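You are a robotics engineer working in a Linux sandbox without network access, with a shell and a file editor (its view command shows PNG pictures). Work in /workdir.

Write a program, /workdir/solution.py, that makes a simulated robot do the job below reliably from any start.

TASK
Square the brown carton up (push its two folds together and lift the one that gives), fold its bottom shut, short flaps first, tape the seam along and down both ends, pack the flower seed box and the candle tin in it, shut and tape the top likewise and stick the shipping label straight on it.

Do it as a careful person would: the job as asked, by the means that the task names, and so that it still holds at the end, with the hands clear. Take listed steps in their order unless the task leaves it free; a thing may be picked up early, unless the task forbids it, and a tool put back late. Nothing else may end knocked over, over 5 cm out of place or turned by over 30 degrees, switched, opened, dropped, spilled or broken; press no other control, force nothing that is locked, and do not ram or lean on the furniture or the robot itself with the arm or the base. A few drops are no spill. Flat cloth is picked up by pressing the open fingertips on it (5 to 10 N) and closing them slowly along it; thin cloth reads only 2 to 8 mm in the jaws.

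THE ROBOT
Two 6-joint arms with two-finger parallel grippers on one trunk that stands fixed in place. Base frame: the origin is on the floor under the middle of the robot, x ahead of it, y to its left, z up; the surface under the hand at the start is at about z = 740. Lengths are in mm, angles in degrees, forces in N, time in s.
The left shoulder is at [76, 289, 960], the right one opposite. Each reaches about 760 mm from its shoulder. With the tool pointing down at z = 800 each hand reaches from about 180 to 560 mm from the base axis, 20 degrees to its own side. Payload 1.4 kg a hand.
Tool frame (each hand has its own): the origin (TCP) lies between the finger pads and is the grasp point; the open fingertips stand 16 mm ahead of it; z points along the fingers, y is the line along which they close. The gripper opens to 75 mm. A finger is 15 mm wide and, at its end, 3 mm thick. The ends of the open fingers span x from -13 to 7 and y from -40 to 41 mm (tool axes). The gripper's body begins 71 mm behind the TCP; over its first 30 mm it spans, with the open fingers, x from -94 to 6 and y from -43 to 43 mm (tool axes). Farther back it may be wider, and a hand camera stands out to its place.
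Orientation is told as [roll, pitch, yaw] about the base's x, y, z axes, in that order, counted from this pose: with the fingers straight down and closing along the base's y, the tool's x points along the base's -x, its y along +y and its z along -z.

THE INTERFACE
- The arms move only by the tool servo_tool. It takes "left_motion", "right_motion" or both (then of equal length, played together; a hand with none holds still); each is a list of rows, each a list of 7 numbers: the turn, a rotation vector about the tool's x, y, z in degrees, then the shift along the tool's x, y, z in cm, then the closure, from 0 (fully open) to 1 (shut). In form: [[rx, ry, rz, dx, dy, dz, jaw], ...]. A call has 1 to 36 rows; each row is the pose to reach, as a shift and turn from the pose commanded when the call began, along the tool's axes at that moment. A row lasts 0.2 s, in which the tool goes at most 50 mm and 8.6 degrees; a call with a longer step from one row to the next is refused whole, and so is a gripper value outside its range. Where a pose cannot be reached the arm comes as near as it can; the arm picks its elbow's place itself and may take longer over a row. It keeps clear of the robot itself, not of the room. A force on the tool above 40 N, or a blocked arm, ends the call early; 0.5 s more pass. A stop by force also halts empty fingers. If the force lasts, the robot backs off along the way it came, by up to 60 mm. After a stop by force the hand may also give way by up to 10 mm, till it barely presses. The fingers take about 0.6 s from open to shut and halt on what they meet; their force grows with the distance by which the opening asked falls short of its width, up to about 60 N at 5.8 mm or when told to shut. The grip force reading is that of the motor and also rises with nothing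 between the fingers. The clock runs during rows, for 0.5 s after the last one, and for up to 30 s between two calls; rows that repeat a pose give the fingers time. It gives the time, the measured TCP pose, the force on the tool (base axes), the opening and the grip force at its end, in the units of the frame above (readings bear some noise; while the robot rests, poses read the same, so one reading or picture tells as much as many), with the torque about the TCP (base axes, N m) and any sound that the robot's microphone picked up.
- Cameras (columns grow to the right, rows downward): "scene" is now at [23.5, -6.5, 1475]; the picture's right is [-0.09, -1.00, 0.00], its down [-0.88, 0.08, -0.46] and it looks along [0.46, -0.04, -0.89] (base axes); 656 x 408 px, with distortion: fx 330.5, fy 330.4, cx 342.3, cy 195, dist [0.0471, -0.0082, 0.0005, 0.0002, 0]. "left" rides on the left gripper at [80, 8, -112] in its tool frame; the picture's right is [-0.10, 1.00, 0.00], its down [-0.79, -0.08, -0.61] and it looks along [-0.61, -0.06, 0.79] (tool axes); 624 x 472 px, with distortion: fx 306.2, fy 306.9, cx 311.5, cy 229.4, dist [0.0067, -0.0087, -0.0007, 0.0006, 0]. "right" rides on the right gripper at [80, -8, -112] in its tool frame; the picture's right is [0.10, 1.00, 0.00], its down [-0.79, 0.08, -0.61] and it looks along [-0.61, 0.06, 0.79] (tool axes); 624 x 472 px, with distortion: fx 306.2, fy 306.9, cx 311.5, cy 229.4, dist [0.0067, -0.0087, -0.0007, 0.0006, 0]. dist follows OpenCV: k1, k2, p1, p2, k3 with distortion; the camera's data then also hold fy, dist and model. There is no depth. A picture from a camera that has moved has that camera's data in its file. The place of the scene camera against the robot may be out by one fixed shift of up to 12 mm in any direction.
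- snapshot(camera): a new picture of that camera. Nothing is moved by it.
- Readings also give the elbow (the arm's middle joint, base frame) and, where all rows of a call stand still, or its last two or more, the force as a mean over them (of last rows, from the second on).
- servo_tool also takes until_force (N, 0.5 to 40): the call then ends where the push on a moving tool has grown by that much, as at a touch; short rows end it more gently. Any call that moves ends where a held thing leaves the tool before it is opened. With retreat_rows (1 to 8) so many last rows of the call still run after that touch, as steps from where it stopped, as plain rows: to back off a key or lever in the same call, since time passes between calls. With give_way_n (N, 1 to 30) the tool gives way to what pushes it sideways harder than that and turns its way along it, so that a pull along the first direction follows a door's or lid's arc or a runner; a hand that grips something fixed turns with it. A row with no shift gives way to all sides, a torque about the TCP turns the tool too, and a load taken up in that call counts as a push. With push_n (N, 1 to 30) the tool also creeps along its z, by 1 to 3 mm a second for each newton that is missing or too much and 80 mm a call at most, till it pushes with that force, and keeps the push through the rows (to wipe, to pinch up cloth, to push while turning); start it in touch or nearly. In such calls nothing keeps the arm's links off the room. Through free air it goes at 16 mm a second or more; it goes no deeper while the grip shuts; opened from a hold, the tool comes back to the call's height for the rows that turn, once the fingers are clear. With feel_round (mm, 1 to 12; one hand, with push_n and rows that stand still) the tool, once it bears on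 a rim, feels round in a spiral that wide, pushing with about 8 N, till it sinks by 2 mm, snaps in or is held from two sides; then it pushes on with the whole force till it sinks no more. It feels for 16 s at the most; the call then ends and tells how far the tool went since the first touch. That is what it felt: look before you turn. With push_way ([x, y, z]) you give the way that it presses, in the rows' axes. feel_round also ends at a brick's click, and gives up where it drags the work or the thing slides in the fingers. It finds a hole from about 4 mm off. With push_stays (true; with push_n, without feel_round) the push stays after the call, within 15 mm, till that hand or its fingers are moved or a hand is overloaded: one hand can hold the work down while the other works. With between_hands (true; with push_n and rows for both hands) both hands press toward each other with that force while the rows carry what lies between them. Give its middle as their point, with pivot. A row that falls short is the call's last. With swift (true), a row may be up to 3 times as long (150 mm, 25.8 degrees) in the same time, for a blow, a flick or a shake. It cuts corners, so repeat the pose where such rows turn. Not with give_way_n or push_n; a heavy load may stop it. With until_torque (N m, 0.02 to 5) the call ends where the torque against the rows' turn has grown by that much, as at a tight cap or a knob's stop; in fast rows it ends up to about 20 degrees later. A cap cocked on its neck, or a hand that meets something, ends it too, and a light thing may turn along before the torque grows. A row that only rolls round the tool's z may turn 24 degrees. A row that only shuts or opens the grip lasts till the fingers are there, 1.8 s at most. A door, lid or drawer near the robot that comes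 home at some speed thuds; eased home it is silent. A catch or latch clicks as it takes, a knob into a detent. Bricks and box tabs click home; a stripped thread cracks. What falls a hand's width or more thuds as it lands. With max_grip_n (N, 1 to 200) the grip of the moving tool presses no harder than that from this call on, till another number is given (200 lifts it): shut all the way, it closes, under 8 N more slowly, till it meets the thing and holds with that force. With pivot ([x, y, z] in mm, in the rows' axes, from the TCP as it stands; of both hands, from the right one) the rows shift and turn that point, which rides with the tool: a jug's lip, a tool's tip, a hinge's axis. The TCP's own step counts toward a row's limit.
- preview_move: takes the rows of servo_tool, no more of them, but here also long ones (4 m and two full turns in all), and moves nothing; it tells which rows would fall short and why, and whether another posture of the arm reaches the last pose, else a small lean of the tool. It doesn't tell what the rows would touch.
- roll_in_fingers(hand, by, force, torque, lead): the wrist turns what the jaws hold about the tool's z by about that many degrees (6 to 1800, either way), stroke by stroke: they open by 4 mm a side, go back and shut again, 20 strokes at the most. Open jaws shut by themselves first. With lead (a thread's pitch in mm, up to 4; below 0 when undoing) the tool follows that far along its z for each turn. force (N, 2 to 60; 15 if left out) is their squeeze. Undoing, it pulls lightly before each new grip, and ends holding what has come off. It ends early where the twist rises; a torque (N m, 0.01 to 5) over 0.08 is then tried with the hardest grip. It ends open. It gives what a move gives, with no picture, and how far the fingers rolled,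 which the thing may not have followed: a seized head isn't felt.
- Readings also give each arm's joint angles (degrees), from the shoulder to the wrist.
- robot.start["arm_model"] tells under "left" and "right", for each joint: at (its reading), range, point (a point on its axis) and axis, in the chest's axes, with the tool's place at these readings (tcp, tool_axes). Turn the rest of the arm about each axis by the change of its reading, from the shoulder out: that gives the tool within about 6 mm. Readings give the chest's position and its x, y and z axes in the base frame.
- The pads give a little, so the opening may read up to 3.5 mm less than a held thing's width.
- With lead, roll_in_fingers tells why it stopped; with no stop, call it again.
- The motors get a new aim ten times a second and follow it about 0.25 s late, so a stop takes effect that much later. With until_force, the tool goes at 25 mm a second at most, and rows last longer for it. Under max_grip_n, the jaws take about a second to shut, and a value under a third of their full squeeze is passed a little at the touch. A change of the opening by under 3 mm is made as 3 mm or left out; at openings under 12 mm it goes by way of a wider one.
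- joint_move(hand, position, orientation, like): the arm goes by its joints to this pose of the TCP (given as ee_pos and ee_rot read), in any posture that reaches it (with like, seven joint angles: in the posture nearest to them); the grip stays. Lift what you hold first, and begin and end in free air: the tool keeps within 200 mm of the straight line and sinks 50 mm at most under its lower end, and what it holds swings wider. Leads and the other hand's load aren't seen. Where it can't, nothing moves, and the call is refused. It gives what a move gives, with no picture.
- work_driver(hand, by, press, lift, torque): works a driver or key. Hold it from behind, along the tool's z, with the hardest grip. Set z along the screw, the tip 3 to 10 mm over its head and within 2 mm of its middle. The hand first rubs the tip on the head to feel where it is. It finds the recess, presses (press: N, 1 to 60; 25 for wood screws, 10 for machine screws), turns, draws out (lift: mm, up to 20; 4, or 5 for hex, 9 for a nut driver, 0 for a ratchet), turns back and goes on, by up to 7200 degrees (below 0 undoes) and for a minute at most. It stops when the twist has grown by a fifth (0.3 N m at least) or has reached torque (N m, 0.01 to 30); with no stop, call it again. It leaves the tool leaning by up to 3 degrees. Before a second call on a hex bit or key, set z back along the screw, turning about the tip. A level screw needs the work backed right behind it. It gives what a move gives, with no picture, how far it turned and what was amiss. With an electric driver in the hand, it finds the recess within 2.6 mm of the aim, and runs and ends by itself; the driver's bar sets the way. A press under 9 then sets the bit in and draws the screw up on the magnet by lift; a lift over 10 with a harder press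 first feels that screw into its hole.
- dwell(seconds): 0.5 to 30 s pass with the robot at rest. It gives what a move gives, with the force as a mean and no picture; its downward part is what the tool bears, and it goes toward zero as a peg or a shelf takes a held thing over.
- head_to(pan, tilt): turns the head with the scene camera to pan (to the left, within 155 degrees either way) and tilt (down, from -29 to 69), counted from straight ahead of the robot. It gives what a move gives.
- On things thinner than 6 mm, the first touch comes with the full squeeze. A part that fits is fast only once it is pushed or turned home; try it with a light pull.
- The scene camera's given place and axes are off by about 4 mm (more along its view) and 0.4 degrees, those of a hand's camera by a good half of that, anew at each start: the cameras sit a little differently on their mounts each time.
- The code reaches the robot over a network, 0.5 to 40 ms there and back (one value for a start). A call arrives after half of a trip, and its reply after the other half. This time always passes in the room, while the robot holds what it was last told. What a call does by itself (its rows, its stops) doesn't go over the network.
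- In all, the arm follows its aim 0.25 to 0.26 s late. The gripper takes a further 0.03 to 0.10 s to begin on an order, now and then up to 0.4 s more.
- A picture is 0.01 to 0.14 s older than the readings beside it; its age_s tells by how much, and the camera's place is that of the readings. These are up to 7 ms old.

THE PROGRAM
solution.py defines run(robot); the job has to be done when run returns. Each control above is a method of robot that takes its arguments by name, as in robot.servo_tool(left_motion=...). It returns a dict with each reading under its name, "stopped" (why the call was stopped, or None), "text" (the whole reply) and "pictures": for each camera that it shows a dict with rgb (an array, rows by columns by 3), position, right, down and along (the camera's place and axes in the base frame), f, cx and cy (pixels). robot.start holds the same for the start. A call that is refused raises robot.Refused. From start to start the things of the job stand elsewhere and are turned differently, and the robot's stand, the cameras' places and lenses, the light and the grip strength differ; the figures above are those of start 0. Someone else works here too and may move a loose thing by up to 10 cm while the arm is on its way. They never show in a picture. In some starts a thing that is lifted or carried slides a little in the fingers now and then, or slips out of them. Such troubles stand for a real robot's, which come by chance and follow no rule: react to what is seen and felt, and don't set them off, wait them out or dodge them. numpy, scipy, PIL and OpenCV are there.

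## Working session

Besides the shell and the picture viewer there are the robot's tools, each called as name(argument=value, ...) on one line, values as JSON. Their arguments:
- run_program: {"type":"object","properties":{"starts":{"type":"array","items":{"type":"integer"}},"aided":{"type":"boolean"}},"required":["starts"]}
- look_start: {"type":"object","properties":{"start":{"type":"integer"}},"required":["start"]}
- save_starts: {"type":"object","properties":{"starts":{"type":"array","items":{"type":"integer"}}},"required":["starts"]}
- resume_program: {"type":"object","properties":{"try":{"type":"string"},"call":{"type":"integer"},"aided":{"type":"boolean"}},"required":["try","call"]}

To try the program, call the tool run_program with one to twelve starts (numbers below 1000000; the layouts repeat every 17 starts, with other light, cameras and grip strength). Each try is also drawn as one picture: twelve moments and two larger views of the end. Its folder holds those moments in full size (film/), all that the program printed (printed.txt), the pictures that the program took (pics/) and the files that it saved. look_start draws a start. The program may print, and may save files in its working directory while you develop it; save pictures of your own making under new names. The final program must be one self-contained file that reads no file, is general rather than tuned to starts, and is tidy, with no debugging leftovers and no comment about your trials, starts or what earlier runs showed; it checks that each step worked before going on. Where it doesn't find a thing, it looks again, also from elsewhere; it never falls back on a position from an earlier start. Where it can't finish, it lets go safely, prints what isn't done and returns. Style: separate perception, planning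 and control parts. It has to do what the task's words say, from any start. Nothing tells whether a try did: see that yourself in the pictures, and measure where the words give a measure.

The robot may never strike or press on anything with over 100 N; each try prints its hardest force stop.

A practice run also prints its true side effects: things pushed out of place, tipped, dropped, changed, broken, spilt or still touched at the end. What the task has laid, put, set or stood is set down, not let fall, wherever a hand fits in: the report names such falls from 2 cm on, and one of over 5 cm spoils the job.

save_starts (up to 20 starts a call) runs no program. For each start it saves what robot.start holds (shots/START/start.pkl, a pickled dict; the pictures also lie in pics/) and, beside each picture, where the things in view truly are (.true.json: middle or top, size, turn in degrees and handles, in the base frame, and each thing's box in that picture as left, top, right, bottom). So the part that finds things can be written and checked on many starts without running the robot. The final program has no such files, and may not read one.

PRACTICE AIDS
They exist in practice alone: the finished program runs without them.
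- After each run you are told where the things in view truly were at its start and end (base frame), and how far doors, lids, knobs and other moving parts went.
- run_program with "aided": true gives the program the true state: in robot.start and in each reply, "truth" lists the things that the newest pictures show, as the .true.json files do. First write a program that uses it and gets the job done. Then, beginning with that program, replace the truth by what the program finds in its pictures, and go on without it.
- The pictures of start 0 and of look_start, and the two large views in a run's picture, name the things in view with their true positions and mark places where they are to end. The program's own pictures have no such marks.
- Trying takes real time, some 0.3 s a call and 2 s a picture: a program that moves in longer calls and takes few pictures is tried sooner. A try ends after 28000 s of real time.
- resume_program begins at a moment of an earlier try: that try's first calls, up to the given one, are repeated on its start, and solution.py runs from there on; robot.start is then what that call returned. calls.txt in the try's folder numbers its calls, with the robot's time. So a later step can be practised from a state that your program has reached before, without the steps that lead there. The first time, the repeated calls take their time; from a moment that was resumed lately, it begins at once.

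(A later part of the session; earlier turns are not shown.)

run_program(starts=[153,154,155,156,157,158,167,169])

```text
start 153: the program ran to its end; ended at 1216 s after 1221 calls; force stops 0; side effects: none; picture: runs/119_start153/film.png
truly, at the start (base frame, mm): brown carton middle [381.0, -168.0, 742.0], turned -89.0 degrees; flower seed box middle [248.0, -14.0, 760.0], turned 103.0 degrees; brown carton inside top [337.0, -169.0, 818.0], turned -89.0 degrees; candle tin middle [320.0, 88.0, 761.0], turned -126.0 degrees; shipping label middle [522.0, 143.0, 815.0], turned -114.0 degrees; brown carton front bottom flap middle [292.0, -170.0, 742.0], turned to 0.0 degrees (shut 90.0, open 0.0); brown carton left bottom flap middle [296.0, -135.0, 748.0], turned to 0.0 degrees (shut 90.0, open 0.0); brown carton left wall middle [381.0, -133.0, 748.0], turned to 2.0 degrees (shut 90.0, open 0.0); brown carton back wall middle [384.0, -318.0, 751.0], turned to 178.0 degrees (shut 90.0, open 0.0); brown carton back bottom flap middle [295.0, -320.0, 751.0], turned to 0.0 degrees (shut 90.0, open 0.0); brown carton left top flap middle [466.0, -132.0, 748.0], turned to 0.0 degrees (shut 90.0, open 0.0); brown carton front top flap middle [470.0, -167.0, 742.0], turned to 0.0 degrees (shut 90.0, open 0.0); brown carton back top flap middle [473.0, -317.0, 751.0], turned to 0.0 degrees (shut 90.0, open 0.0); label feeder middle [546.0, 132.0, 777.0], turned -114.0 degrees; green tape gun middle [359.0, -524.0, 769.0], turned 16.0 degrees; spare tape roll middle [335.0, 405.0, 764.0], turned -90.0 degrees
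truly, at the end (base frame, mm): brown carton middle [460.0, -185.0, 792.0], turned -166.0 degrees; shipping label middle [434.0, -85.0, 845.0], turned -77.0 degrees; green tape gun middle [359.0, -524.0, 769.0], turned 16.0 degrees; spare tape roll middle [335.0, 405.0, 764.0], turned -90.0 degrees; spare tape roll middle [415.0, -705.0, 764.0], turned -90.0 degrees; spare printer roll middle [555.0, 375.0, 780.0], turned -90.0 degrees; label feeder middle [546.0, 132.0, 777.0], turned -114.0 degrees; brown carton back wall middle [419.0, -37.0, 792.0], turned to 91.8 degrees (shut 90.0, open 0.0); brown carton right wall middle [331.0, -138.0, 792.0], turned to 88.2 degrees (shut 90.0, open 0.0); brown carton right top flap middle [367.0, -128.0, 839.0], turned to 90.0 degrees (shut 90.0, open 0.0)
truly, parts that move: brown carton front bottom flap turns from 90 (shut) to 0 (open) degrees: 0 at the start, -0.4 to 90.3 on the way, 90 at the end; brown carton left bottom flap turns from 90 (shut) to 0 (open) degrees: 0 at the start, 0 to 145.8 on the way, 89.7 at the end; brown carton left wall turns from 90 (shut) to 0 (open) degrees: 2 at the start, 2 to 135 on the way, 88.2 at the end; brown carton back wall turns from 90 (shut) to 0 (open) degrees: 178 at the start, 45 to 178 on the way, 91.8 at the end; brown carton back bottom flap turns from 90 (shut) to 0 (open) degrees: 0 at the start, -15.4 to 90.3 on the way, 90 at the end; brown carton left top flap turns from 90 (shut) to 0 (open) degrees: 0 at the start, 0 to 146.9 on the way, 90 at the end; brown carton front top flap turns from 90 (shut) to 0 (open) degrees: 0 at the start, -2.1 to 90.3 on the way, 90.2 at the end; brown carton back top flap turns from 90 (shut) to 0 (open) degrees: 0 at the start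, -4.4 to 90.3 on the way, 90.3 at the end
done

start 154: the program ran to its end; ended at 1214 s after 1246 calls; force stops 0; side effects: none; picture: runs/119_start154/film.png
truly, at the start (base frame, mm): brown carton middle [474.0, -265.0, 742.0], turned -75.0 degrees; flower seed box middle [502.0, -58.0, 760.0], turned -146.0 degrees; brown carton inside top [431.0, -277.0, 818.0], turned -75.0 degrees; candle tin middle [560.0, 66.0, 761.0], turned 85.0 degrees; shipping label middle [673.0, 47.0, 815.0], turned -116.0 degrees; brown carton left bottom flap middle [383.0, -254.0, 748.0], turned to 0.0 degrees (shut 90.0, open 0.0); brown carton front bottom flap middle [389.0, -289.0, 742.0], turned to 0.0 degrees (shut 90.0, open 0.0); brown carton left wall middle [465.0, -231.0, 748.0], turned to 2.0 degrees (shut 90.0, open 0.0); brown carton back bottom flap middle [428.0, -433.0, 751.0], turned to 0.0 degrees (shut 90.0, open 0.0); brown carton left top flap middle [547.0, -209.0, 748.0], turned to 0.0 degrees (shut 90.0, open 0.0); brown carton back wall middle [514.0, -410.0, 751.0], turned to 178.0 degrees (shut 90.0, open 0.0); spare tape roll middle [485.0, 255.0, 764.0], turned -90.0 degrees; brown carton front top flap middle [560.0, -242.0, 742.0], turned to 0.0 degrees (shut 90.0, open 0.0); brown carton back top flap middle [600.0, -386.0, 751.0], turned to 0.0 degrees (shut 90.0, open 0.0)
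truly, at the end (base frame, mm): brown carton middle [453.0, -179.0, 792.0], turned -166.0 degrees; shipping label middle [425.0, -77.0, 845.0], turned -76.0 degrees; spare tape roll middle [485.0, 255.0, 764.0], turned -90.0 degrees; green tape gun middle [517.0, -596.0, 769.0], turned 10.0 degrees; brown carton back wall middle [408.0, -32.0, 792.0], turned to 92.6 degrees (shut 90.0, open 0.0); brown carton right wall middle [322.0, -133.0, 792.0], turned to 87.4 degrees (shut 90.0, open 0.0); brown carton back top flap middle [418.0, -69.0, 843.0], turned to 90.3 degrees (shut 90.0, open 0.0)
truly, parts that move: brown carton left bottom flap turns from 90 (shut) to 0 (open) degrees: 0 at the start, 0 to 146.4 on the way, 89.7 at the end; brown carton front bottom flap turns from 90 (shut) to 0 (open) degrees: 0 at the start, -2.1 to 90.3 on the way, 90 at the end; brown carton left wall turns from 90 (shut) to 0 (open) degrees: 2 at the start, 2 to 135 on the way, 87.4 at the end; brown carton back bottom flap turns from 90 (shut) to 0 (open) degrees: 0 at the start, -12.4 to 90.3 on the way, 90 at the end; brown carton left top flap turns from 90 (shut) to 0 (open) degrees: 0 at the start, 0 to 147.2 on the way, 90 at the end; brown carton back wall turns from 90 (shut) to 0 (open) degrees: 178 at the start, 45 to 178 on the way, 92.6 at the end; brown carton front top flap turns from 90 (shut) to 0 (open) degrees: 0 at the start, -2 to 90.4 on the way, 90.2 at the end; brown carton back top flap turns from 90 (shut) to 0 (open) degrees: 0 at the start, -0.9 to 90.3 on the way, 90.3 at the end
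done

start 155: the program ran to its end; ended at 1262 s after 1275 calls; force stops 0; side effects: none; picture: runs/119_start155/film.png
truly, at the start (base frame, mm): brown carton middle [466.0, -229.0, 742.0], turned -92.0 degrees; flower seed box middle [363.0, 53.0, 760.0], turned -86.0 degrees; brown carton inside top [421.0, -227.0, 818.0], turned -92.0 degrees; candle tin middle [465.0, 140.0, 761.0], turned -118.0 degrees; shipping label middle [617.0, 59.0, 815.0], turned -114.0 degrees; spare tape roll middle [435.0, 255.0, 764.0], turned -90.0 degrees; brown carton left bottom flap middle [382.0, -190.0, 748.0], turned to 0.0 degrees (shut 90.0, open 0.0); brown carton front bottom flap middle [377.0, -225.0, 742.0], turned to 0.0 degrees (shut 90.0, open 0.0); brown carton left wall middle [467.0, -194.0, 748.0], turned to 2.0 degrees (shut 90.0, open 0.0); brown carton back bottom flap middle [370.0, -375.0, 751.0], turned to 0.0 degrees (shut 90.0, open 0.0); brown carton left top flap middle [552.0, -198.0, 748.0], turned to 0.0 degrees (shut 90.0, open 0.0); label feeder middle [641.0, 48.0, 777.0], turned -114.0 degrees; brown carton back wall middle [459.0, -379.0, 751.0], turned to 178.0 degrees (shut 90.0, open 0.0); brown carton front top flap middle [554.0, -233.0, 742.0], turned to 0.0 degrees (shut 90.0, open 0.0); spare printer roll middle [655.0, 225.0, 780.0], turned -90.0 degrees; brown carton back top flap middle [548.0, -383.0, 751.0], turned to 0.0 degrees (shut 90.0, open 0.0)
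truly, at the end (base frame, mm): brown carton middle [462.0, -191.0, 792.0], turned -167.0 degrees; shipping label middle [436.0, -86.0, 845.0], turned -77.0 degrees; spare tape roll middle [435.0, 255.0, 764.0], turned -90.0 degrees; brown carton right wall middle [332.0, -142.0, 792.0], turned to 87.4 degrees (shut 90.0, open 0.0); green tape gun middle [550.0, -628.0, 769.0], turned 14.0 degrees; brown carton right top flap middle [369.0, -132.0, 839.0], turned to 90.0 degrees (shut 90.0, open 0.0)
truly, parts that move: brown carton left bottom flap turns from 90 (shut) to 0 (open) degrees: 0 at the start, 0 to 145.3 on the way, 89.7 at the end; brown carton front bottom flap turns from 90 (shut) to 0 (open) degrees: 0 at the start, -0.6 to 90.3 on the way, 90 at the end; brown carton left wall turns from 90 (shut) to 0 (open) degrees: 2 at the start, 2 to 135 on the way, 87.4 at the end; brown carton back bottom flap turns from 90 (shut) to 0 (open) degrees: 0 at the start, -11.9 to 90.3 on the way, 90 at the end; brown carton left top flap turns from 90 (shut) to 0 (open) degrees: 0 at the start, 0 to 149.4 on the way, 90.7 at the end; brown carton back wall turns from 90 (shut) to 0 (open) degrees: 178 at the start, 45 to 178 on the way, 92.6 at the end; brown carton front top flap turns from 90 (shut) to 0 (open) degrees: 0 at the start, -2.9 to 90.3 on the way, 90.3 at the end; brown carton back top flap turns from 90 (shut) to 0 (open) degrees: 0 at the start, -0.3 to 90.3 on the way, 90.3 at the end
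trouble: the flower seed box has been moved
trouble: the tape gun does not sit well in the hand
done

start 156: the program ran to its end; ended at 1213 s after 1257 calls; force stops 0; side effects: none; picture: runs/119_start156/film.png
truly, at the start (base frame, mm): flower seed box middle [350.0, -44.0, 760.0], turned -15.0 degrees; brown carton inside top [427.0, -239.0, 818.0], turned -85.0 degrees; candle tin middle [468.0, 21.0, 761.0], turned -20.0 degrees; shipping label middle [577.0, -19.0, 815.0], turned -89.0 degrees; spare tape roll middle [385.0, 305.0, 764.0], turned -90.0 degrees; brown carton left bottom flap middle [383.0, -208.0, 748.0], turned to 0.0 degrees (shut 90.0, open 0.0); brown carton front bottom flap middle [383.0, -243.0, 742.0], turned to 0.0 degrees (shut 90.0, open 0.0); brown carton left wall middle [468.0, -200.0, 748.0], turned to 2.0 degrees (shut 90.0, open 0.0); brown carton back bottom flap middle [396.0, -392.0, 751.0], turned to 0.0 degrees (shut 90.0, open 0.0); brown carton back wall middle [485.0, -384.0, 751.0], turned to 178.0 degrees (shut 90.0, open 0.0); brown carton left top flap middle [553.0, -192.0, 748.0], turned to 0.0 degrees (shut 90.0, open 0.0); brown carton front top flap middle [560.0, -227.0, 742.0], turned to 0.0 degrees (shut 90.0, open 0.0); brown carton back top flap middle [573.0, -376.0, 751.0], turned to 0.0 degrees (shut 90.0, open 0.0); spare printer roll middle [605.0, 275.0, 780.0], turned -90.0 degrees; label feeder middle [603.0, -19.0, 777.0], turned -89.0 degrees
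truly, at the end (base frame, mm): brown carton middle [468.0, -269.0, 792.0], turned -176.0 degrees; shipping label middle [461.0, -166.0, 845.0], turned -86.0 degrees; spare tape roll middle [385.0, 305.0, 764.0], turned -90.0 degrees; green tape gun middle [487.0, -630.0, 769.0], turned 3.0 degrees; brown carton right top flap middle [385.0, -197.0, 839.0], turned to 90.0 degrees (shut 90.0, open 0.0); brown carton right wall middle [347.0, -201.0, 792.0], turned to 87.4 degrees (shut 90.0, open 0.0); brown carton front top flap middle [465.0, -231.0, 843.0], turned to 90.2 degrees (shut 90.0, open 0.0); spare printer roll middle [605.0, 275.0, 780.0], turned -90.0 degrees
truly, parts that move: brown carton left bottom flap turns from 90 (shut) to 0 (open) degrees: 0 at the start, 0 to 143.8 on the way, 89.7 at the end; brown carton front bottom flap turns from 90 (shut) to 0 (open) degrees: 0 at the start, -1 to 90.3 on the way, 90 at the end; brown carton left wall turns from 90 (shut) to 0 (open) degrees: 2 at the start, 2 to 135 on the way, 87.4 at the end; brown carton back bottom flap turns from 90 (shut) to 0 (open) degrees: 0 at the start, -12.8 to 90.3 on the way, 90 at the end; brown carton back wall turns from 90 (shut) to 0 (open) degrees: 178 at the start, 45 to 178 on the way, 92.6 at the end; brown carton left top flap turns from 90 (shut) to 0 (open) degrees: 0 at the start, 0 to 147.3 on the way, 90 at the end; brown carton front top flap turns from 90 (shut) to 0 (open) degrees: 0 at the start, -1.7 to 90.3 on the way, 90.2 at the end; brown carton back top flap turns from 90 (shut) to 0 (open) degrees: 0 at the start, -8.2 to 90.3 on the way, 90.3 at the end
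done

start 157: the program ran to its end; ended at 1194 s after 1200 calls; force stops 0; side effects: none; picture: runs/119_start157/film.png
truly, at the start (base frame, mm): brown carton middle [399.0, -160.0, 742.0], turned -95.0 degrees; flower seed box middle [315.0, 69.0, 760.0], turned 167.0 degrees; brown carton inside top [355.0, -156.0, 818.0], turned -95.0 degrees; candle tin middle [388.0, 216.0, 761.0], turned 12.0 degrees; shipping label middle [567.0, 91.0, 815.0], turned -122.0 degrees; brown carton front bottom flap middle [311.0, -152.0, 742.0], turned to 0.0 degrees (shut 90.0, open 0.0); brown carton back bottom flap middle [297.0, -301.0, 751.0], turned to 0.0 degrees (shut 90.0, open 0.0); brown carton left bottom flap middle [318.0, -117.0, 748.0], turned to 0.0 degrees (shut 90.0, open 0.0); brown carton back wall middle [385.0, -310.0, 751.0], turned to 178.0 degrees (shut 90.0, open 0.0); brown carton left wall middle [402.0, -125.0, 748.0], turned to 2.0 degrees (shut 90.0, open 0.0); brown carton front top flap middle [488.0, -169.0, 742.0], turned to 0.0 degrees (shut 90.0, open 0.0); spare tape roll middle [385.0, 355.0, 764.0], turned -90.0 degrees; brown carton back top flap middle [473.0, -318.0, 751.0], turned to 0.0 degrees (shut 90.0, open 0.0); brown carton left top flap middle [487.0, -133.0, 748.0], turned to 0.0 degrees (shut 90.0, open 0.0); green tape gun middle [468.0, -521.0, 769.0], turned 5.0 degrees; spare printer roll middle [605.0, 325.0, 780.0], turned -90.0 degrees
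truly, at the end (base frame, mm): shipping label middle [430.0, -89.0, 845.0], turned -78.0 degrees; spare tape roll middle [385.0, 355.0, 764.0], turned -90.0 degrees; green tape gun middle [484.0, -530.0, 769.0], turned 5.0 degrees; spare tape roll middle [465.0, -755.0, 764.0], turned -90.0 degrees; brown carton back wall middle [410.0, -36.0, 792.0], turned to 92.6 degrees (shut 90.0, open 0.0); brown carton right wall middle [323.0, -136.0, 792.0], turned to 87.4 degrees (shut 90.0, open 0.0); spare printer roll middle [605.0, 325.0, 780.0], turned -90.0 degrees; brown carton back top flap middle [419.0, -73.0, 843.0], turned to 90.3 degrees (shut 90.0, open 0.0)
truly, parts that move: brown carton front bottom flap turns from 90 (shut) to 0 (open) degrees: 0 at the start, -0.5 to 90.3 on the way, 90 at the end; brown carton back bottom flap turns from 90 (shut) to 0 (open) degrees: 0 at the start, -13.8 to 90.3 on the way, 90.1 at the end; brown carton left bottom flap turns from 90 (shut) to 0 (open) degrees: 0 at the start, 0 to 145.8 on the way, 89.7 at the end; brown carton back wall turns from 90 (shut) to 0 (open) degrees: 178 at the start, 45 to 178 on the way, 92.6 at the end; brown carton left wall turns from 90 (shut) to 0 (open) degrees: 2 at the start, 2 to 135 on the way, 87.4 at the end; brown carton front top flap turns from 90 (shut) to 0 (open) degrees: 0 at the start, -1.8 to 90.3 on the way, 90.2 at the end; brown carton back top flap turns from 90 (shut) to 0 (open) degrees: 0 at the start, -2.3 to 90.3 on the way, 90.3 at the end; brown carton left top flap turns from 90 (shut) to 0 (open) degrees: 0 at the start, 0 to 148.1 on the way, 90 at the end
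trouble: stopped in row 30 (right hand): the held thing left the tool
done

start 158: the program ran to its end; ended at 1558 s after 1553 calls; force stops 0; side effects: none; picture: runs/119_start158/film.png
truly, at the start (base frame, mm): brown carton middle [475.0, -182.0, 742.0], turned -65.0 degrees; flower seed box middle [421.0, 6.0, 760.0], turned 166.0 degrees; brown carton inside top [435.0, -201.0, 818.0], turned -65.0 degrees; candle tin middle [580.0, 129.0, 761.0], turned 157.0 degrees; shipping label middle [657.0, -62.0, 815.0], turned -60.0 degrees; brown carton left bottom flap middle [383.0, -186.0, 748.0], turned to 0.0 degrees (shut 90.0, open 0.0); brown carton front bottom flap middle [395.0, -220.0, 742.0], turned to 0.0 degrees (shut 90.0, open 0.0); brown carton left wall middle [460.0, -150.0, 748.0], turned to 2.0 degrees (shut 90.0, open 0.0); brown carton back bottom flap middle [459.0, -355.0, 751.0], turned to 0.0 degrees (shut 90.0, open 0.0); brown carton back wall middle [539.0, -317.0, 751.0], turned to 178.0 degrees (shut 90.0, open 0.0); brown carton left top flap middle [537.0, -114.0, 748.0], turned to 0.0 degrees (shut 90.0, open 0.0); brown carton front top flap middle [555.0, -144.0, 742.0], turned to 0.0 degrees (shut 90.0, open 0.0); spare tape roll middle [485.0, 255.0, 764.0], turned -90.0 degrees; brown carton back top flap middle [620.0, -279.0, 751.0], turned to 0.0 degrees (shut 90.0, open 0.0); label feeder middle [679.0, -49.0, 777.0], turned -60.0 degrees
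truly, at the end (base frame, mm): brown carton middle [463.0, -35.0, 792.0], turned -176.0 degrees; brown carton inside top [458.0, 42.0, 748.0], turned -176.0 degrees; candle tin middle [441.0, 61.0, 766.0], turned -91.0 degrees; shipping label middle [455.0, 13.0, 845.0], turned -86.0 degrees; brown carton right top flap middle [381.0, 38.0, 839.0], turned to 90.0 degrees (shut 90.0, open 0.0); brown carton back top flap middle [448.0, 80.0, 843.0], turned to 90.2 degrees (shut 90.0, open 0.0); brown carton back wall middle [445.0, 118.0, 792.0], turned to 92.6 degrees (shut 90.0, open 0.0); brown carton right wall middle [343.0, 33.0, 792.0], turned to 87.4 degrees (shut 90.0, open 0.0); spare tape roll middle [485.0, 255.0, 764.0], turned -90.0 degrees; brown carton front top flap middle [460.0, 3.0, 843.0], turned to 90.3 degrees (shut 90.0, open 0.0); brown carton left top flap middle [528.0, 46.0, 839.0], turned to 90.1 degrees (shut 90.0, open 0.0)
truly, parts that move: brown carton left bottom flap turns from 90 (shut) to 0 (open) degrees: 0 at the start, 0 to 144.2 on the way, 89.7 at the end; brown carton front bottom flap turns from 90 (shut) to 0 (open) degrees: 0 at the start, -0.7 to 90.3 on the way, 90 at the end; brown carton left wall turns from 90 (shut) to 0 (open) degrees: 2 at the start, 2 to 135 on the way, 87.4 at the end; brown carton back bottom flap turns from 90 (shut) to 0 (open) degrees: 0 at the start, -13.8 to 90.3 on the way, 90.2 at the end; brown carton back wall turns from 90 (shut) to 0 (open) degrees: 178 at the start, 45 to 178 on the way, 92.6 at the end; brown carton left top flap turns from 90 (shut) to 0 (open) degrees: 0 at the start, 0 to 148.5 on the way, 90.1 at the end; brown carton front top flap turns from 90 (shut) to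 0 (open) degrees: 0 at the start, -3.2 to 90.4 on the way, 90.3 at the end; brown carton back top flap turns from 90 (shut) to 0 (open) degrees: 0 at the start, -0.4 to 90.3 on the way, 90.2 at the end
trouble: the roller has slipped off the carton
trouble: the roller has slipped off the carton
trouble: the roller has slipped off the carton
done

start 167: the program ran to its end; ended at 1517 s after 1500 calls; force stops 0; side effects: none; picture: runs/119_start167/film.png
truly, at the start (base frame, mm): flower seed box middle [502.0, 65.0, 760.0], turned -51.0 degrees; brown carton inside top [506.0, -318.0, 818.0], turned -115.0 degrees; candle tin middle [425.0, -84.0, 761.0], turned -43.0 degrees; shipping label middle [657.0, 19.0, 815.0], turned -95.0 degrees; brown carton front bottom flap middle [466.0, -300.0, 742.0], turned to 0.0 degrees (shut 90.0, open 0.0); brown carton left bottom flap middle [484.0, -270.0, 748.0], turned to 0.0 degrees (shut 90.0, open 0.0); brown carton back bottom flap middle [404.0, -436.0, 751.0], turned to 0.0 degrees (shut 90.0, open 0.0); brown carton right bottom flap middle [393.0, -470.0, 744.0], turned to -0.0 degrees (shut 90.0, open 0.0); brown carton left wall middle [561.0, -305.0, 748.0], turned to 2.0 degrees (shut 90.0, open 0.0); brown carton back wall middle [484.0, -473.0, 751.0], turned to 178.0 degrees (shut 90.0, open 0.0); spare tape roll middle [485.0, 255.0, 764.0], turned -90.0 degrees; brown carton left top flap middle [639.0, -340.0, 748.0], turned to 0.0 degrees (shut 90.0, open 0.0); brown carton front top flap middle [628.0, -374.0, 742.0], turned to 0.0 degrees (shut 90.0, open 0.0); brown carton back top flap middle [565.0, -510.0, 751.0], turned to 0.0 degrees (shut 90.0, open 0.0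); label feeder middle [683.0, 17.0, 777.0], turned -95.0 degrees
truly, at the end (base frame, mm): brown carton middle [455.0, -183.0, 792.0], turned -166.0 degrees; candle tin middle [413.0, -91.0, 766.0], turned 49.0 degrees; shipping label middle [445.0, -138.0, 845.0], turned -76.0 degrees; spare tape roll middle [485.0, 255.0, 764.0], turned -90.0 degrees; brown carton back wall middle [412.0, -35.0, 792.0], turned to 92.6 degrees (shut 90.0, open 0.0)
truly, parts that move: brown carton front bottom flap turns from 90 (shut) to 0 (open) degrees: 0 at the start, -1.3 to 90.3 on the way, 90 at the end; brown carton left bottom flap turns from 90 (shut) to 0 (open) degrees: 0 at the start, 0 to 149.2 on the way, 89.7 at the end; brown carton back bottom flap turns from 90 (shut) to 0 (open) degrees: 0 at the start, -11.7 to 90.3 on the way, 90.2 at the end; brown carton right bottom flap turns from 90 (shut) to 0 (open) degrees: -0 at the start, -0 to 143.5 on the way, 89.8 at the end; brown carton left wall turns from 90 (shut) to 0 (open) degrees: 2 at the start, 2 to 135 on the way, 87.4 at the end; brown carton back wall turns from 90 (shut) to 0 (open) degrees: 178 at the start, 45 to 178 on the way, 92.6 at the end; brown carton left top flap turns from 90 (shut) to 0 (open) degrees: 0 at the start, 0 to 146.7 on the way, 90 at the end; brown carton front top flap turns from 90 (shut) to 0 (open) degrees: 0 at the start, -2.8 to 90.3 on the way, 90.3 at the end
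trouble: the roller has slipped off the carton
trouble: the roller has slipped off the carton
trouble: the roller has slipped off the carton
done

start 169: the program ran to its end; ended at 1190 s after 1237 calls; force stops 0; side effects: none; picture: runs/119_start169/film.png
truly, at the start (base frame, mm): brown carton middle [395.0, -209.0, 742.0], turned -89.0 degrees; flower seed box middle [259.0, -55.0, 760.0], turned -117.0 degrees; brown carton inside top [351.0, -210.0, 818.0], turned -89.0 degrees; candle tin middle [320.0, 46.0, 761.0], turned 178.0 degrees; shipping label middle [542.0, 20.0, 815.0], turned -58.0 degrees; brown carton back wall middle [397.0, -359.0, 751.0], turned to 178.0 degrees (shut 90.0, open 0.0); brown carton back bottom flap middle [309.0, -360.0, 751.0], turned to 0.0 degrees (shut 90.0, open 0.0); brown carton front bottom flap middle [306.0, -211.0, 742.0], turned to 0.0 degrees (shut 90.0, open 0.0); brown carton left wall middle [395.0, -174.0, 748.0], turned to 2.0 degrees (shut 90.0, open 0.0); brown carton left bottom flap middle [310.0, -175.0, 748.0], turned to 0.0 degrees (shut 90.0, open 0.0); brown carton back top flap middle [486.0, -358.0, 751.0], turned to 0.0 degrees (shut 90.0, open 0.0); brown carton front top flap middle [484.0, -208.0, 742.0], turned to 0.0 degrees (shut 90.0, open 0.0); brown carton left top flap middle [480.0, -173.0, 748.0], turned to 0.0 degrees (shut 90.0, open 0.0); spare tape roll middle [335.0, 255.0, 764.0], turned -90.0 degrees; leaflet middle [642.0, -290.0, 873.0], turned -96.0 degrees; label feeder middle [564.0, 34.0, 777.0], turned -58.0 degrees
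truly, at the end (base frame, mm): brown carton middle [443.0, -229.0, 792.0], turned -170.0 degrees; candle tin middle [408.0, -137.0, 766.0], turned -155.0 degrees; shipping label middle [433.0, -182.0, 845.0], turned -78.0 degrees; spare tape roll middle [335.0, 255.0, 764.0], turned -90.0 degrees; green tape gun middle [452.0, -630.0, 769.0], turned -5.0 degrees; brown carton right top flap middle [353.0, -165.0, 839.0], turned to 90.2 degrees (shut 90.0, open 0.0); brown carton right wall middle [316.0, -173.0, 792.0], turned to 87.5 degrees (shut 90.0, open 0.0); spare printer roll middle [555.0, 225.0, 780.0], turned -90.0 degrees; brown carton front top flap middle [436.0, -191.0, 843.0], turned to 90.3 degrees (shut 90.0, open 0.0)
truly, parts that move: brown carton back wall turns from 90 (shut) to 0 (open) degrees: 178 at the start, 45 to 178 on the way, 92.5 at the end; brown carton back bottom flap turns from 90 (shut) to 0 (open) degrees: 0 at the start, -12.6 to 90.3 on the way, 90.1 at the end; brown carton front bottom flap turns from 90 (shut) to 0 (open) degrees: 0 at the start, -0.9 to 90.3 on the way, 90 at the end; brown carton left wall turns from 90 (shut) to 0 (open) degrees: 2 at the start, 2 to 135 on the way, 87.5 at the end; brown carton left bottom flap turns from 90 (shut) to 0 (open) degrees: 0 at the start, 0 to 146.2 on the way, 89.7 at the end; brown carton back top flap turns from 90 (shut) to 0 (open) degrees: 0 at the start, -6 to 90.1 on the way, 90 at the end; brown carton front top flap turns from 90 (shut) to 0 (open) degrees: 0 at the start, -2 to 90.3 on the way, 90.3 at the end; brown carton left top flap turns from 90 (shut) to 0 (open) degrees: 0 at the start, 0 to 148.8 on the way, 90.3 at the end
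done
```

```bash
cd /workdir && grep -n "class Taping" solution.py && sed -n "$(grep -n 'class Taping' solution.py | cut -d: -f1),+215p" solution.py
```

```text
1691:class Taping:
class Taping:
    """One strip of tape: up the far wall, along the seam and down the near wall, the left hand holding the flaps."""
    HOLDING = 13.0

    def __init__(self, rig, carton, upright, obstacles, laid):
        self.rig, self.carton, self.obstacles = rig, carton, obstacles
        self.top, self.grip, self.bias = SHUT_TOP[upright], GUN_GRIP, np.zeros(3)
        self.stuck_at = LONG / 2 - laid

    def roller(self):
        return apply(inv(self.carton) @ self.rig.right.pose, self.rig.right.point)

    def roll(self, x, z, slope, push=(0, 0, 0), rows=2):
        """Moves the roller, z counted from the top, and steers it back to the seam; gives the sounds heard."""
        rig, heard = self.rig, len(self.rig.sounds)
        goals = dict(right=gun_pose(self.carton, self.grip, x + self.bias[0], self.top + z + self.bias[2], slope, self.bias[1]))
        if rig.left.push.any():
            goals['left'] = rig.left.goal
        pushes = dict(right=vec(*push), left=vec(-0.7 * push[0], 0, -self.HOLDING))
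        rig.move(goals, 10, 4, rows, push={hand: self.carton[:3, :3] @ force for hand, force in pushes.items()})
        self.bias[1] = np.clip(self.bias[1] - 0.7 * self.roller()[1], -25, 25)
        return rig.sounds[heard:]

    def hold(self, hold, lift):
        rig = self.rig
        block = carton_block(self.carton, self.top + lift - 25)
        rig.travel('left', straddle_pose(self.carton, hold, 0, 0, self.top + lift), [*self.obstacles, block], OPENING)
        rig.settle('left', tries=1)
        rig.move(dict(left=straddle_pose(self.carton, hold, 0, 0, self.top + 2)), 8, push=dict(left=-self.HOLDING * Z))

    def let_go(self, hold, *way):
        rig = self.rig
        rig.move(dict(left=shift(0, 0, 6) @ rig.left.goal), rows=4, push=dict(left=0 * Z))
        rig.move(dict(left=[straddle_pose(self.carton, hold, x, y, self.top + z) for x, y, z in way]), 20)
        if rig.held_up('left', 40):
            raise Trouble('the left hand does not get clear')

    def start(self, empty):
        """Brings the roller over the far end and sees where it truly is, as the gun sags and slides in the fingers."""
        rig = self.rig
        block = carton_block(self.carton, self.top + 50)
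        rig.travel('right', gun_pose(self.carton, self.grip, 150, self.top + 25, 62), [*self.obstacles, block], gentle=True)
        rig.settle('right')
        view = rig.look(with_loads=True)
        gun = rig.right.pose @ inv(self.grip)
        off = find_roller(view, empty, gun)
        if off is None:
            raise Trouble('the tape gun does not sit well in the hand')
        self.grip = slid_grip(self.grip, off @ gun[:3, 2])
        rig.right.point = apply(inv(self.grip), ROLLER)

    def far_wall(self, force):
        """Presses the tape's end on the far wall and rolls up; tells whether tape was heard to come off."""
        self.rig.move(dict(right=gun_pose(self.carton, self.grip, 142 + self.bias[0], self.top - 50, FAR_SLOPE)), 15)
        self.rig.settle('right')
        heard = self.roll(133, -60, DEEP_SLOPE - 2) + self.roll(123, -64, DEEP_SLOPE, rows=3)
        self.bias[2] = np.clip(self.top - 64 - self.roller()[2], -8, 4)
        heard += self.roll(125, -64, DEEP_SLOPE, (-force, 0, 0), 4)
        for z in (-60, -55, -48, -40, -32, -22, -12):
            heard += self.roll(125, z, np.interp(z, (-45, -12), (DEEP_SLOPE, FAR_SLOPE)), (-force, 0, 0))
        short = self.top - 12 - self.roller()[2]
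        if short > 3:
            heard += self.roll(125, min(short, 15) - 12, FAR_SLOPE, (-force, 0, 0))
        self.bias[[0, 2]] = np.clip(self.roller()[0] - 122.5, -20, 12), 0
        return 'rip' in heard + self.roll(127, -10, FAR_SLOPE, rows=4) + self.roll(127, 16, FAR_SLOPE)

    def set_down(self, force):
        """Sets the roller on the top, a little before the tape's end."""
        x = self.stuck_at = float(np.clip(self.stuck_at + 12, -76, 102))
        self.roll(x, 16, top_slope(x))
        self.roll(x, 9, top_slope(x))
        self.roll(x, 9, top_slope(x), (0, 0, -force), 4)
        self.bias[2] = np.clip(self.roller()[2] - self.top - 7.5, -6, 6)
        return x

    def along(self, x, end, force=5.0):
        """Rolls along the top; where no tape is heard to come off for a while, it goes back and presses harder."""
        while x > end:
            x = max(x - 12, end)
            heard = self.roll(x, 9, top_slope(x), (-1, 0, -force))
            if self.roller()[2] < self.top - 12:
                raise Trouble('the roller has slipped off the carton')
            if 'rip' in heard:
                self.stuck_at = x
            elif self.stuck_at - x > 45:
                force += 2
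                if force > 11:
                    raise Trouble('the tape does not come off the roll')
                self.roll(x, 18, top_slope(x), rows=3)
                x = self.set_down(force)
        return x

    def near_wall(self, slope):
        """Rolls down the near wall and tilts the gun till its blade cuts the tape."""
        self.bias[2] = np.clip(self.roller()[2] - self.top - 7.5, -8, 8)
        self.roll(-102, 16, slope, rows=4)
        for x, z in ((-133, 16), (-133, -17), (-120, -17)):
            self.roll(x, z, slope)
        heard = self.roll(-123, -18, slope, (4.5, 0, 0), 4)
        for z, tilt in [(z, 0) for z in (-26, -35, -44, -53, -60)] + [(-60, tilt) for tilt in range(4, 25, 4)]:
            heard += self.roll(-123, z, slope + tilt, (4.5, 0, 0))
            if 'snap' in heard and (z < -40 or heard.count('rip') > 2):
                break
        slope = np.clip(slope + tilt, NEAR_SLOPE + 8, 60)
        self.roll(-140, z + 5, slope, rows=4)
        self.rig.move(dict(right=gun_pose(self.carton, self.grip, -150 + self.bias[0], self.top + 35, slope)), 20)

    def begin(self):
        """Lays the strip up to the left hand; again and harder till it is long enough to hold the flaps."""
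        stuck = self.stuck_at < 100
        for force in (4.5, 6, 7.5):
            if self.stuck_at >= 100:
                stuck |= self.far_wall(force)
            if stuck:
                x = self.along(self.set_down(force + 0.5), 58, force + 0.5)
                if self.stuck_at < 80:
                    return x
                self.roll(x, 20, top_slope(x), rows=3)
            self.bias[2] = 0
            self.roll(142, 20, FAR_SLOPE)
        raise Trouble('the tape does not stick')

    def lay(self, near_slope):
        """Lays the strip, or what is missing of it."""
        if self.stuck_at > 44:
            self.hold(FIRST_HOLD, 75)
            x = self.begin()
            self.let_go(FIRST_HOLD, (-6, 30, 21), (-6, 60, 35), (10, 150, 80))
        else:
            x = self.set_down(5)
        x = self.along(x, -76)
        self.hold(SECOND_HOLD, 35)
        self.along(x, -100)
        self.near_wall(near_slope)
        self.let_go(SECOND_HOLD, (-28, 100, 70))


class Job:
    """The steps of the job. Each looks first, acts if it has to, and is called again till it sees its aim reached."""
    HEAD = (-14, 54)
    STATES = dict(lying=(lying_shape, (85,), (10,), 160), inverted=(standing_shape(False), None, (3, 10, 10, 10), 256),
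                  tumbled=(tumbled_shape, (), (), 230), upright=(standing_shape(True), None, (3, 10, 10, 10), 182))

    def __init__(self, robot):
        self.rig = Rig(robot)
        self.items = make_items()
        self.backdrop, self.left_edge = [], self.rig.left.told.foot[1] + 30
        self.feeder = self.gun = self.gun_home = self.table = self.places = self.view = None
        self.state, self.carton, self.clutter = 'flat', None, []
        self.flaps, self.short_leans = (0, 0, 0), (0, 0)
        self.holding, self.rest = {}, dict(PARK)
        self.label_hand, self.label_pressed = None, False
        self.squeeze = 15.0
        self.strips = self.nudges = self.drags = 0

    def steps(self):
        box, tin = self.items
        return [('look over the table', self.survey), ('calibrate', self.calibrate), ('plan the places', self.plan_places),
                (f'set the {box.name} aside', lambda: self.set_aside(box)), (f'set the {tin.name} aside', lambda: self.set_aside(tin)),
                ('bring the carton within reach', self.fetch), ('calibrate at the work place', self.calibrate),
                ('square the carton up', self.square), ('stand it bottom up', self.invert),
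                ('fold the bottom shut', lambda: self.fold_end(False)), ('tape the bottom', lambda: self.tape_end(False)),
                ('turn the carton over', self.turn_over),
                (f'pack the {box.name}', lambda: self.pack(box)), (f'pack the {tin.name}', lambda: self.pack(tin)),
                ('fold the top shut', lambda: self.fold_end(True)), ('tape the top', lambda: self.tape_end(True)),
                ('stick the label on', self.label)]

    # What is in the way, and looking.

    @property
    def tall(self):
        return [*self.backdrop, wall_block(self.left_edge)]

    def carton_blocks(self):
        if self.carton is None:
            return []
        if self.state == 'flat':
            return [Block(self.carton.frame, (-112, -127, 0), (262, 127, 12))]
        height = self.STATES[self.state][3]
        if self.state in ('lying', 'tumbled'):
            half = 115 if self.state == 'lying' else 80
            return [Block(self.carton.frame, (-128, -half, 0), (128, half, height))]
        return [carton_block(self.carton.frame, height - 76 * (1 - sincos(min(self.flaps))[1]))]

    def in_transit(self):
        return [LOW_THINGS, *self.tall, *self.carton_blocks()]

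    def fixtures(self):
        return [*self.tall, *feeder_blocks(self.feeder), *gun_blocks(self.gun), *self.clutter, *BODY]

    def at_table(self, but=None):
        loose = [item.block() for item in self.items if item is not but and not item.packed]
        return [*self.fixtures(), *loose]

    def go(self, hand, goal, gap=None, gentle=False):
        """Travels to a pose; the other arm makes way if it has to."""
        try:
            self.rig.travel(hand, goal, self.in_transit(), gap, gentle)
        except OutOfReach:
            self.park(OTHER[hand])
            self.rig.travel(hand, goal, self.in_transit(), gap, gentle)

    def park(self, *hands):
        for hand in sorted(hands or HANDS, key=lambda hand: -self.rig.arm[hand].goal[2, 3]):
            if apart(self.rig.arm[hand].goal, self.rest[hand]) > 40:
                self.view = None
                self.rig.travel(hand, self.rest[hand], self.in_transit(), gentle=self.rig.arm[hand].gripping)

    def overview(self):
        self.park()
        if self.view is None:
            self.view = self.rig.look()
        return self.view

    def find(self, name, finder, least=0.45):
        """Looks for a thing: from the head as it stands, then with the head turned."""
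```

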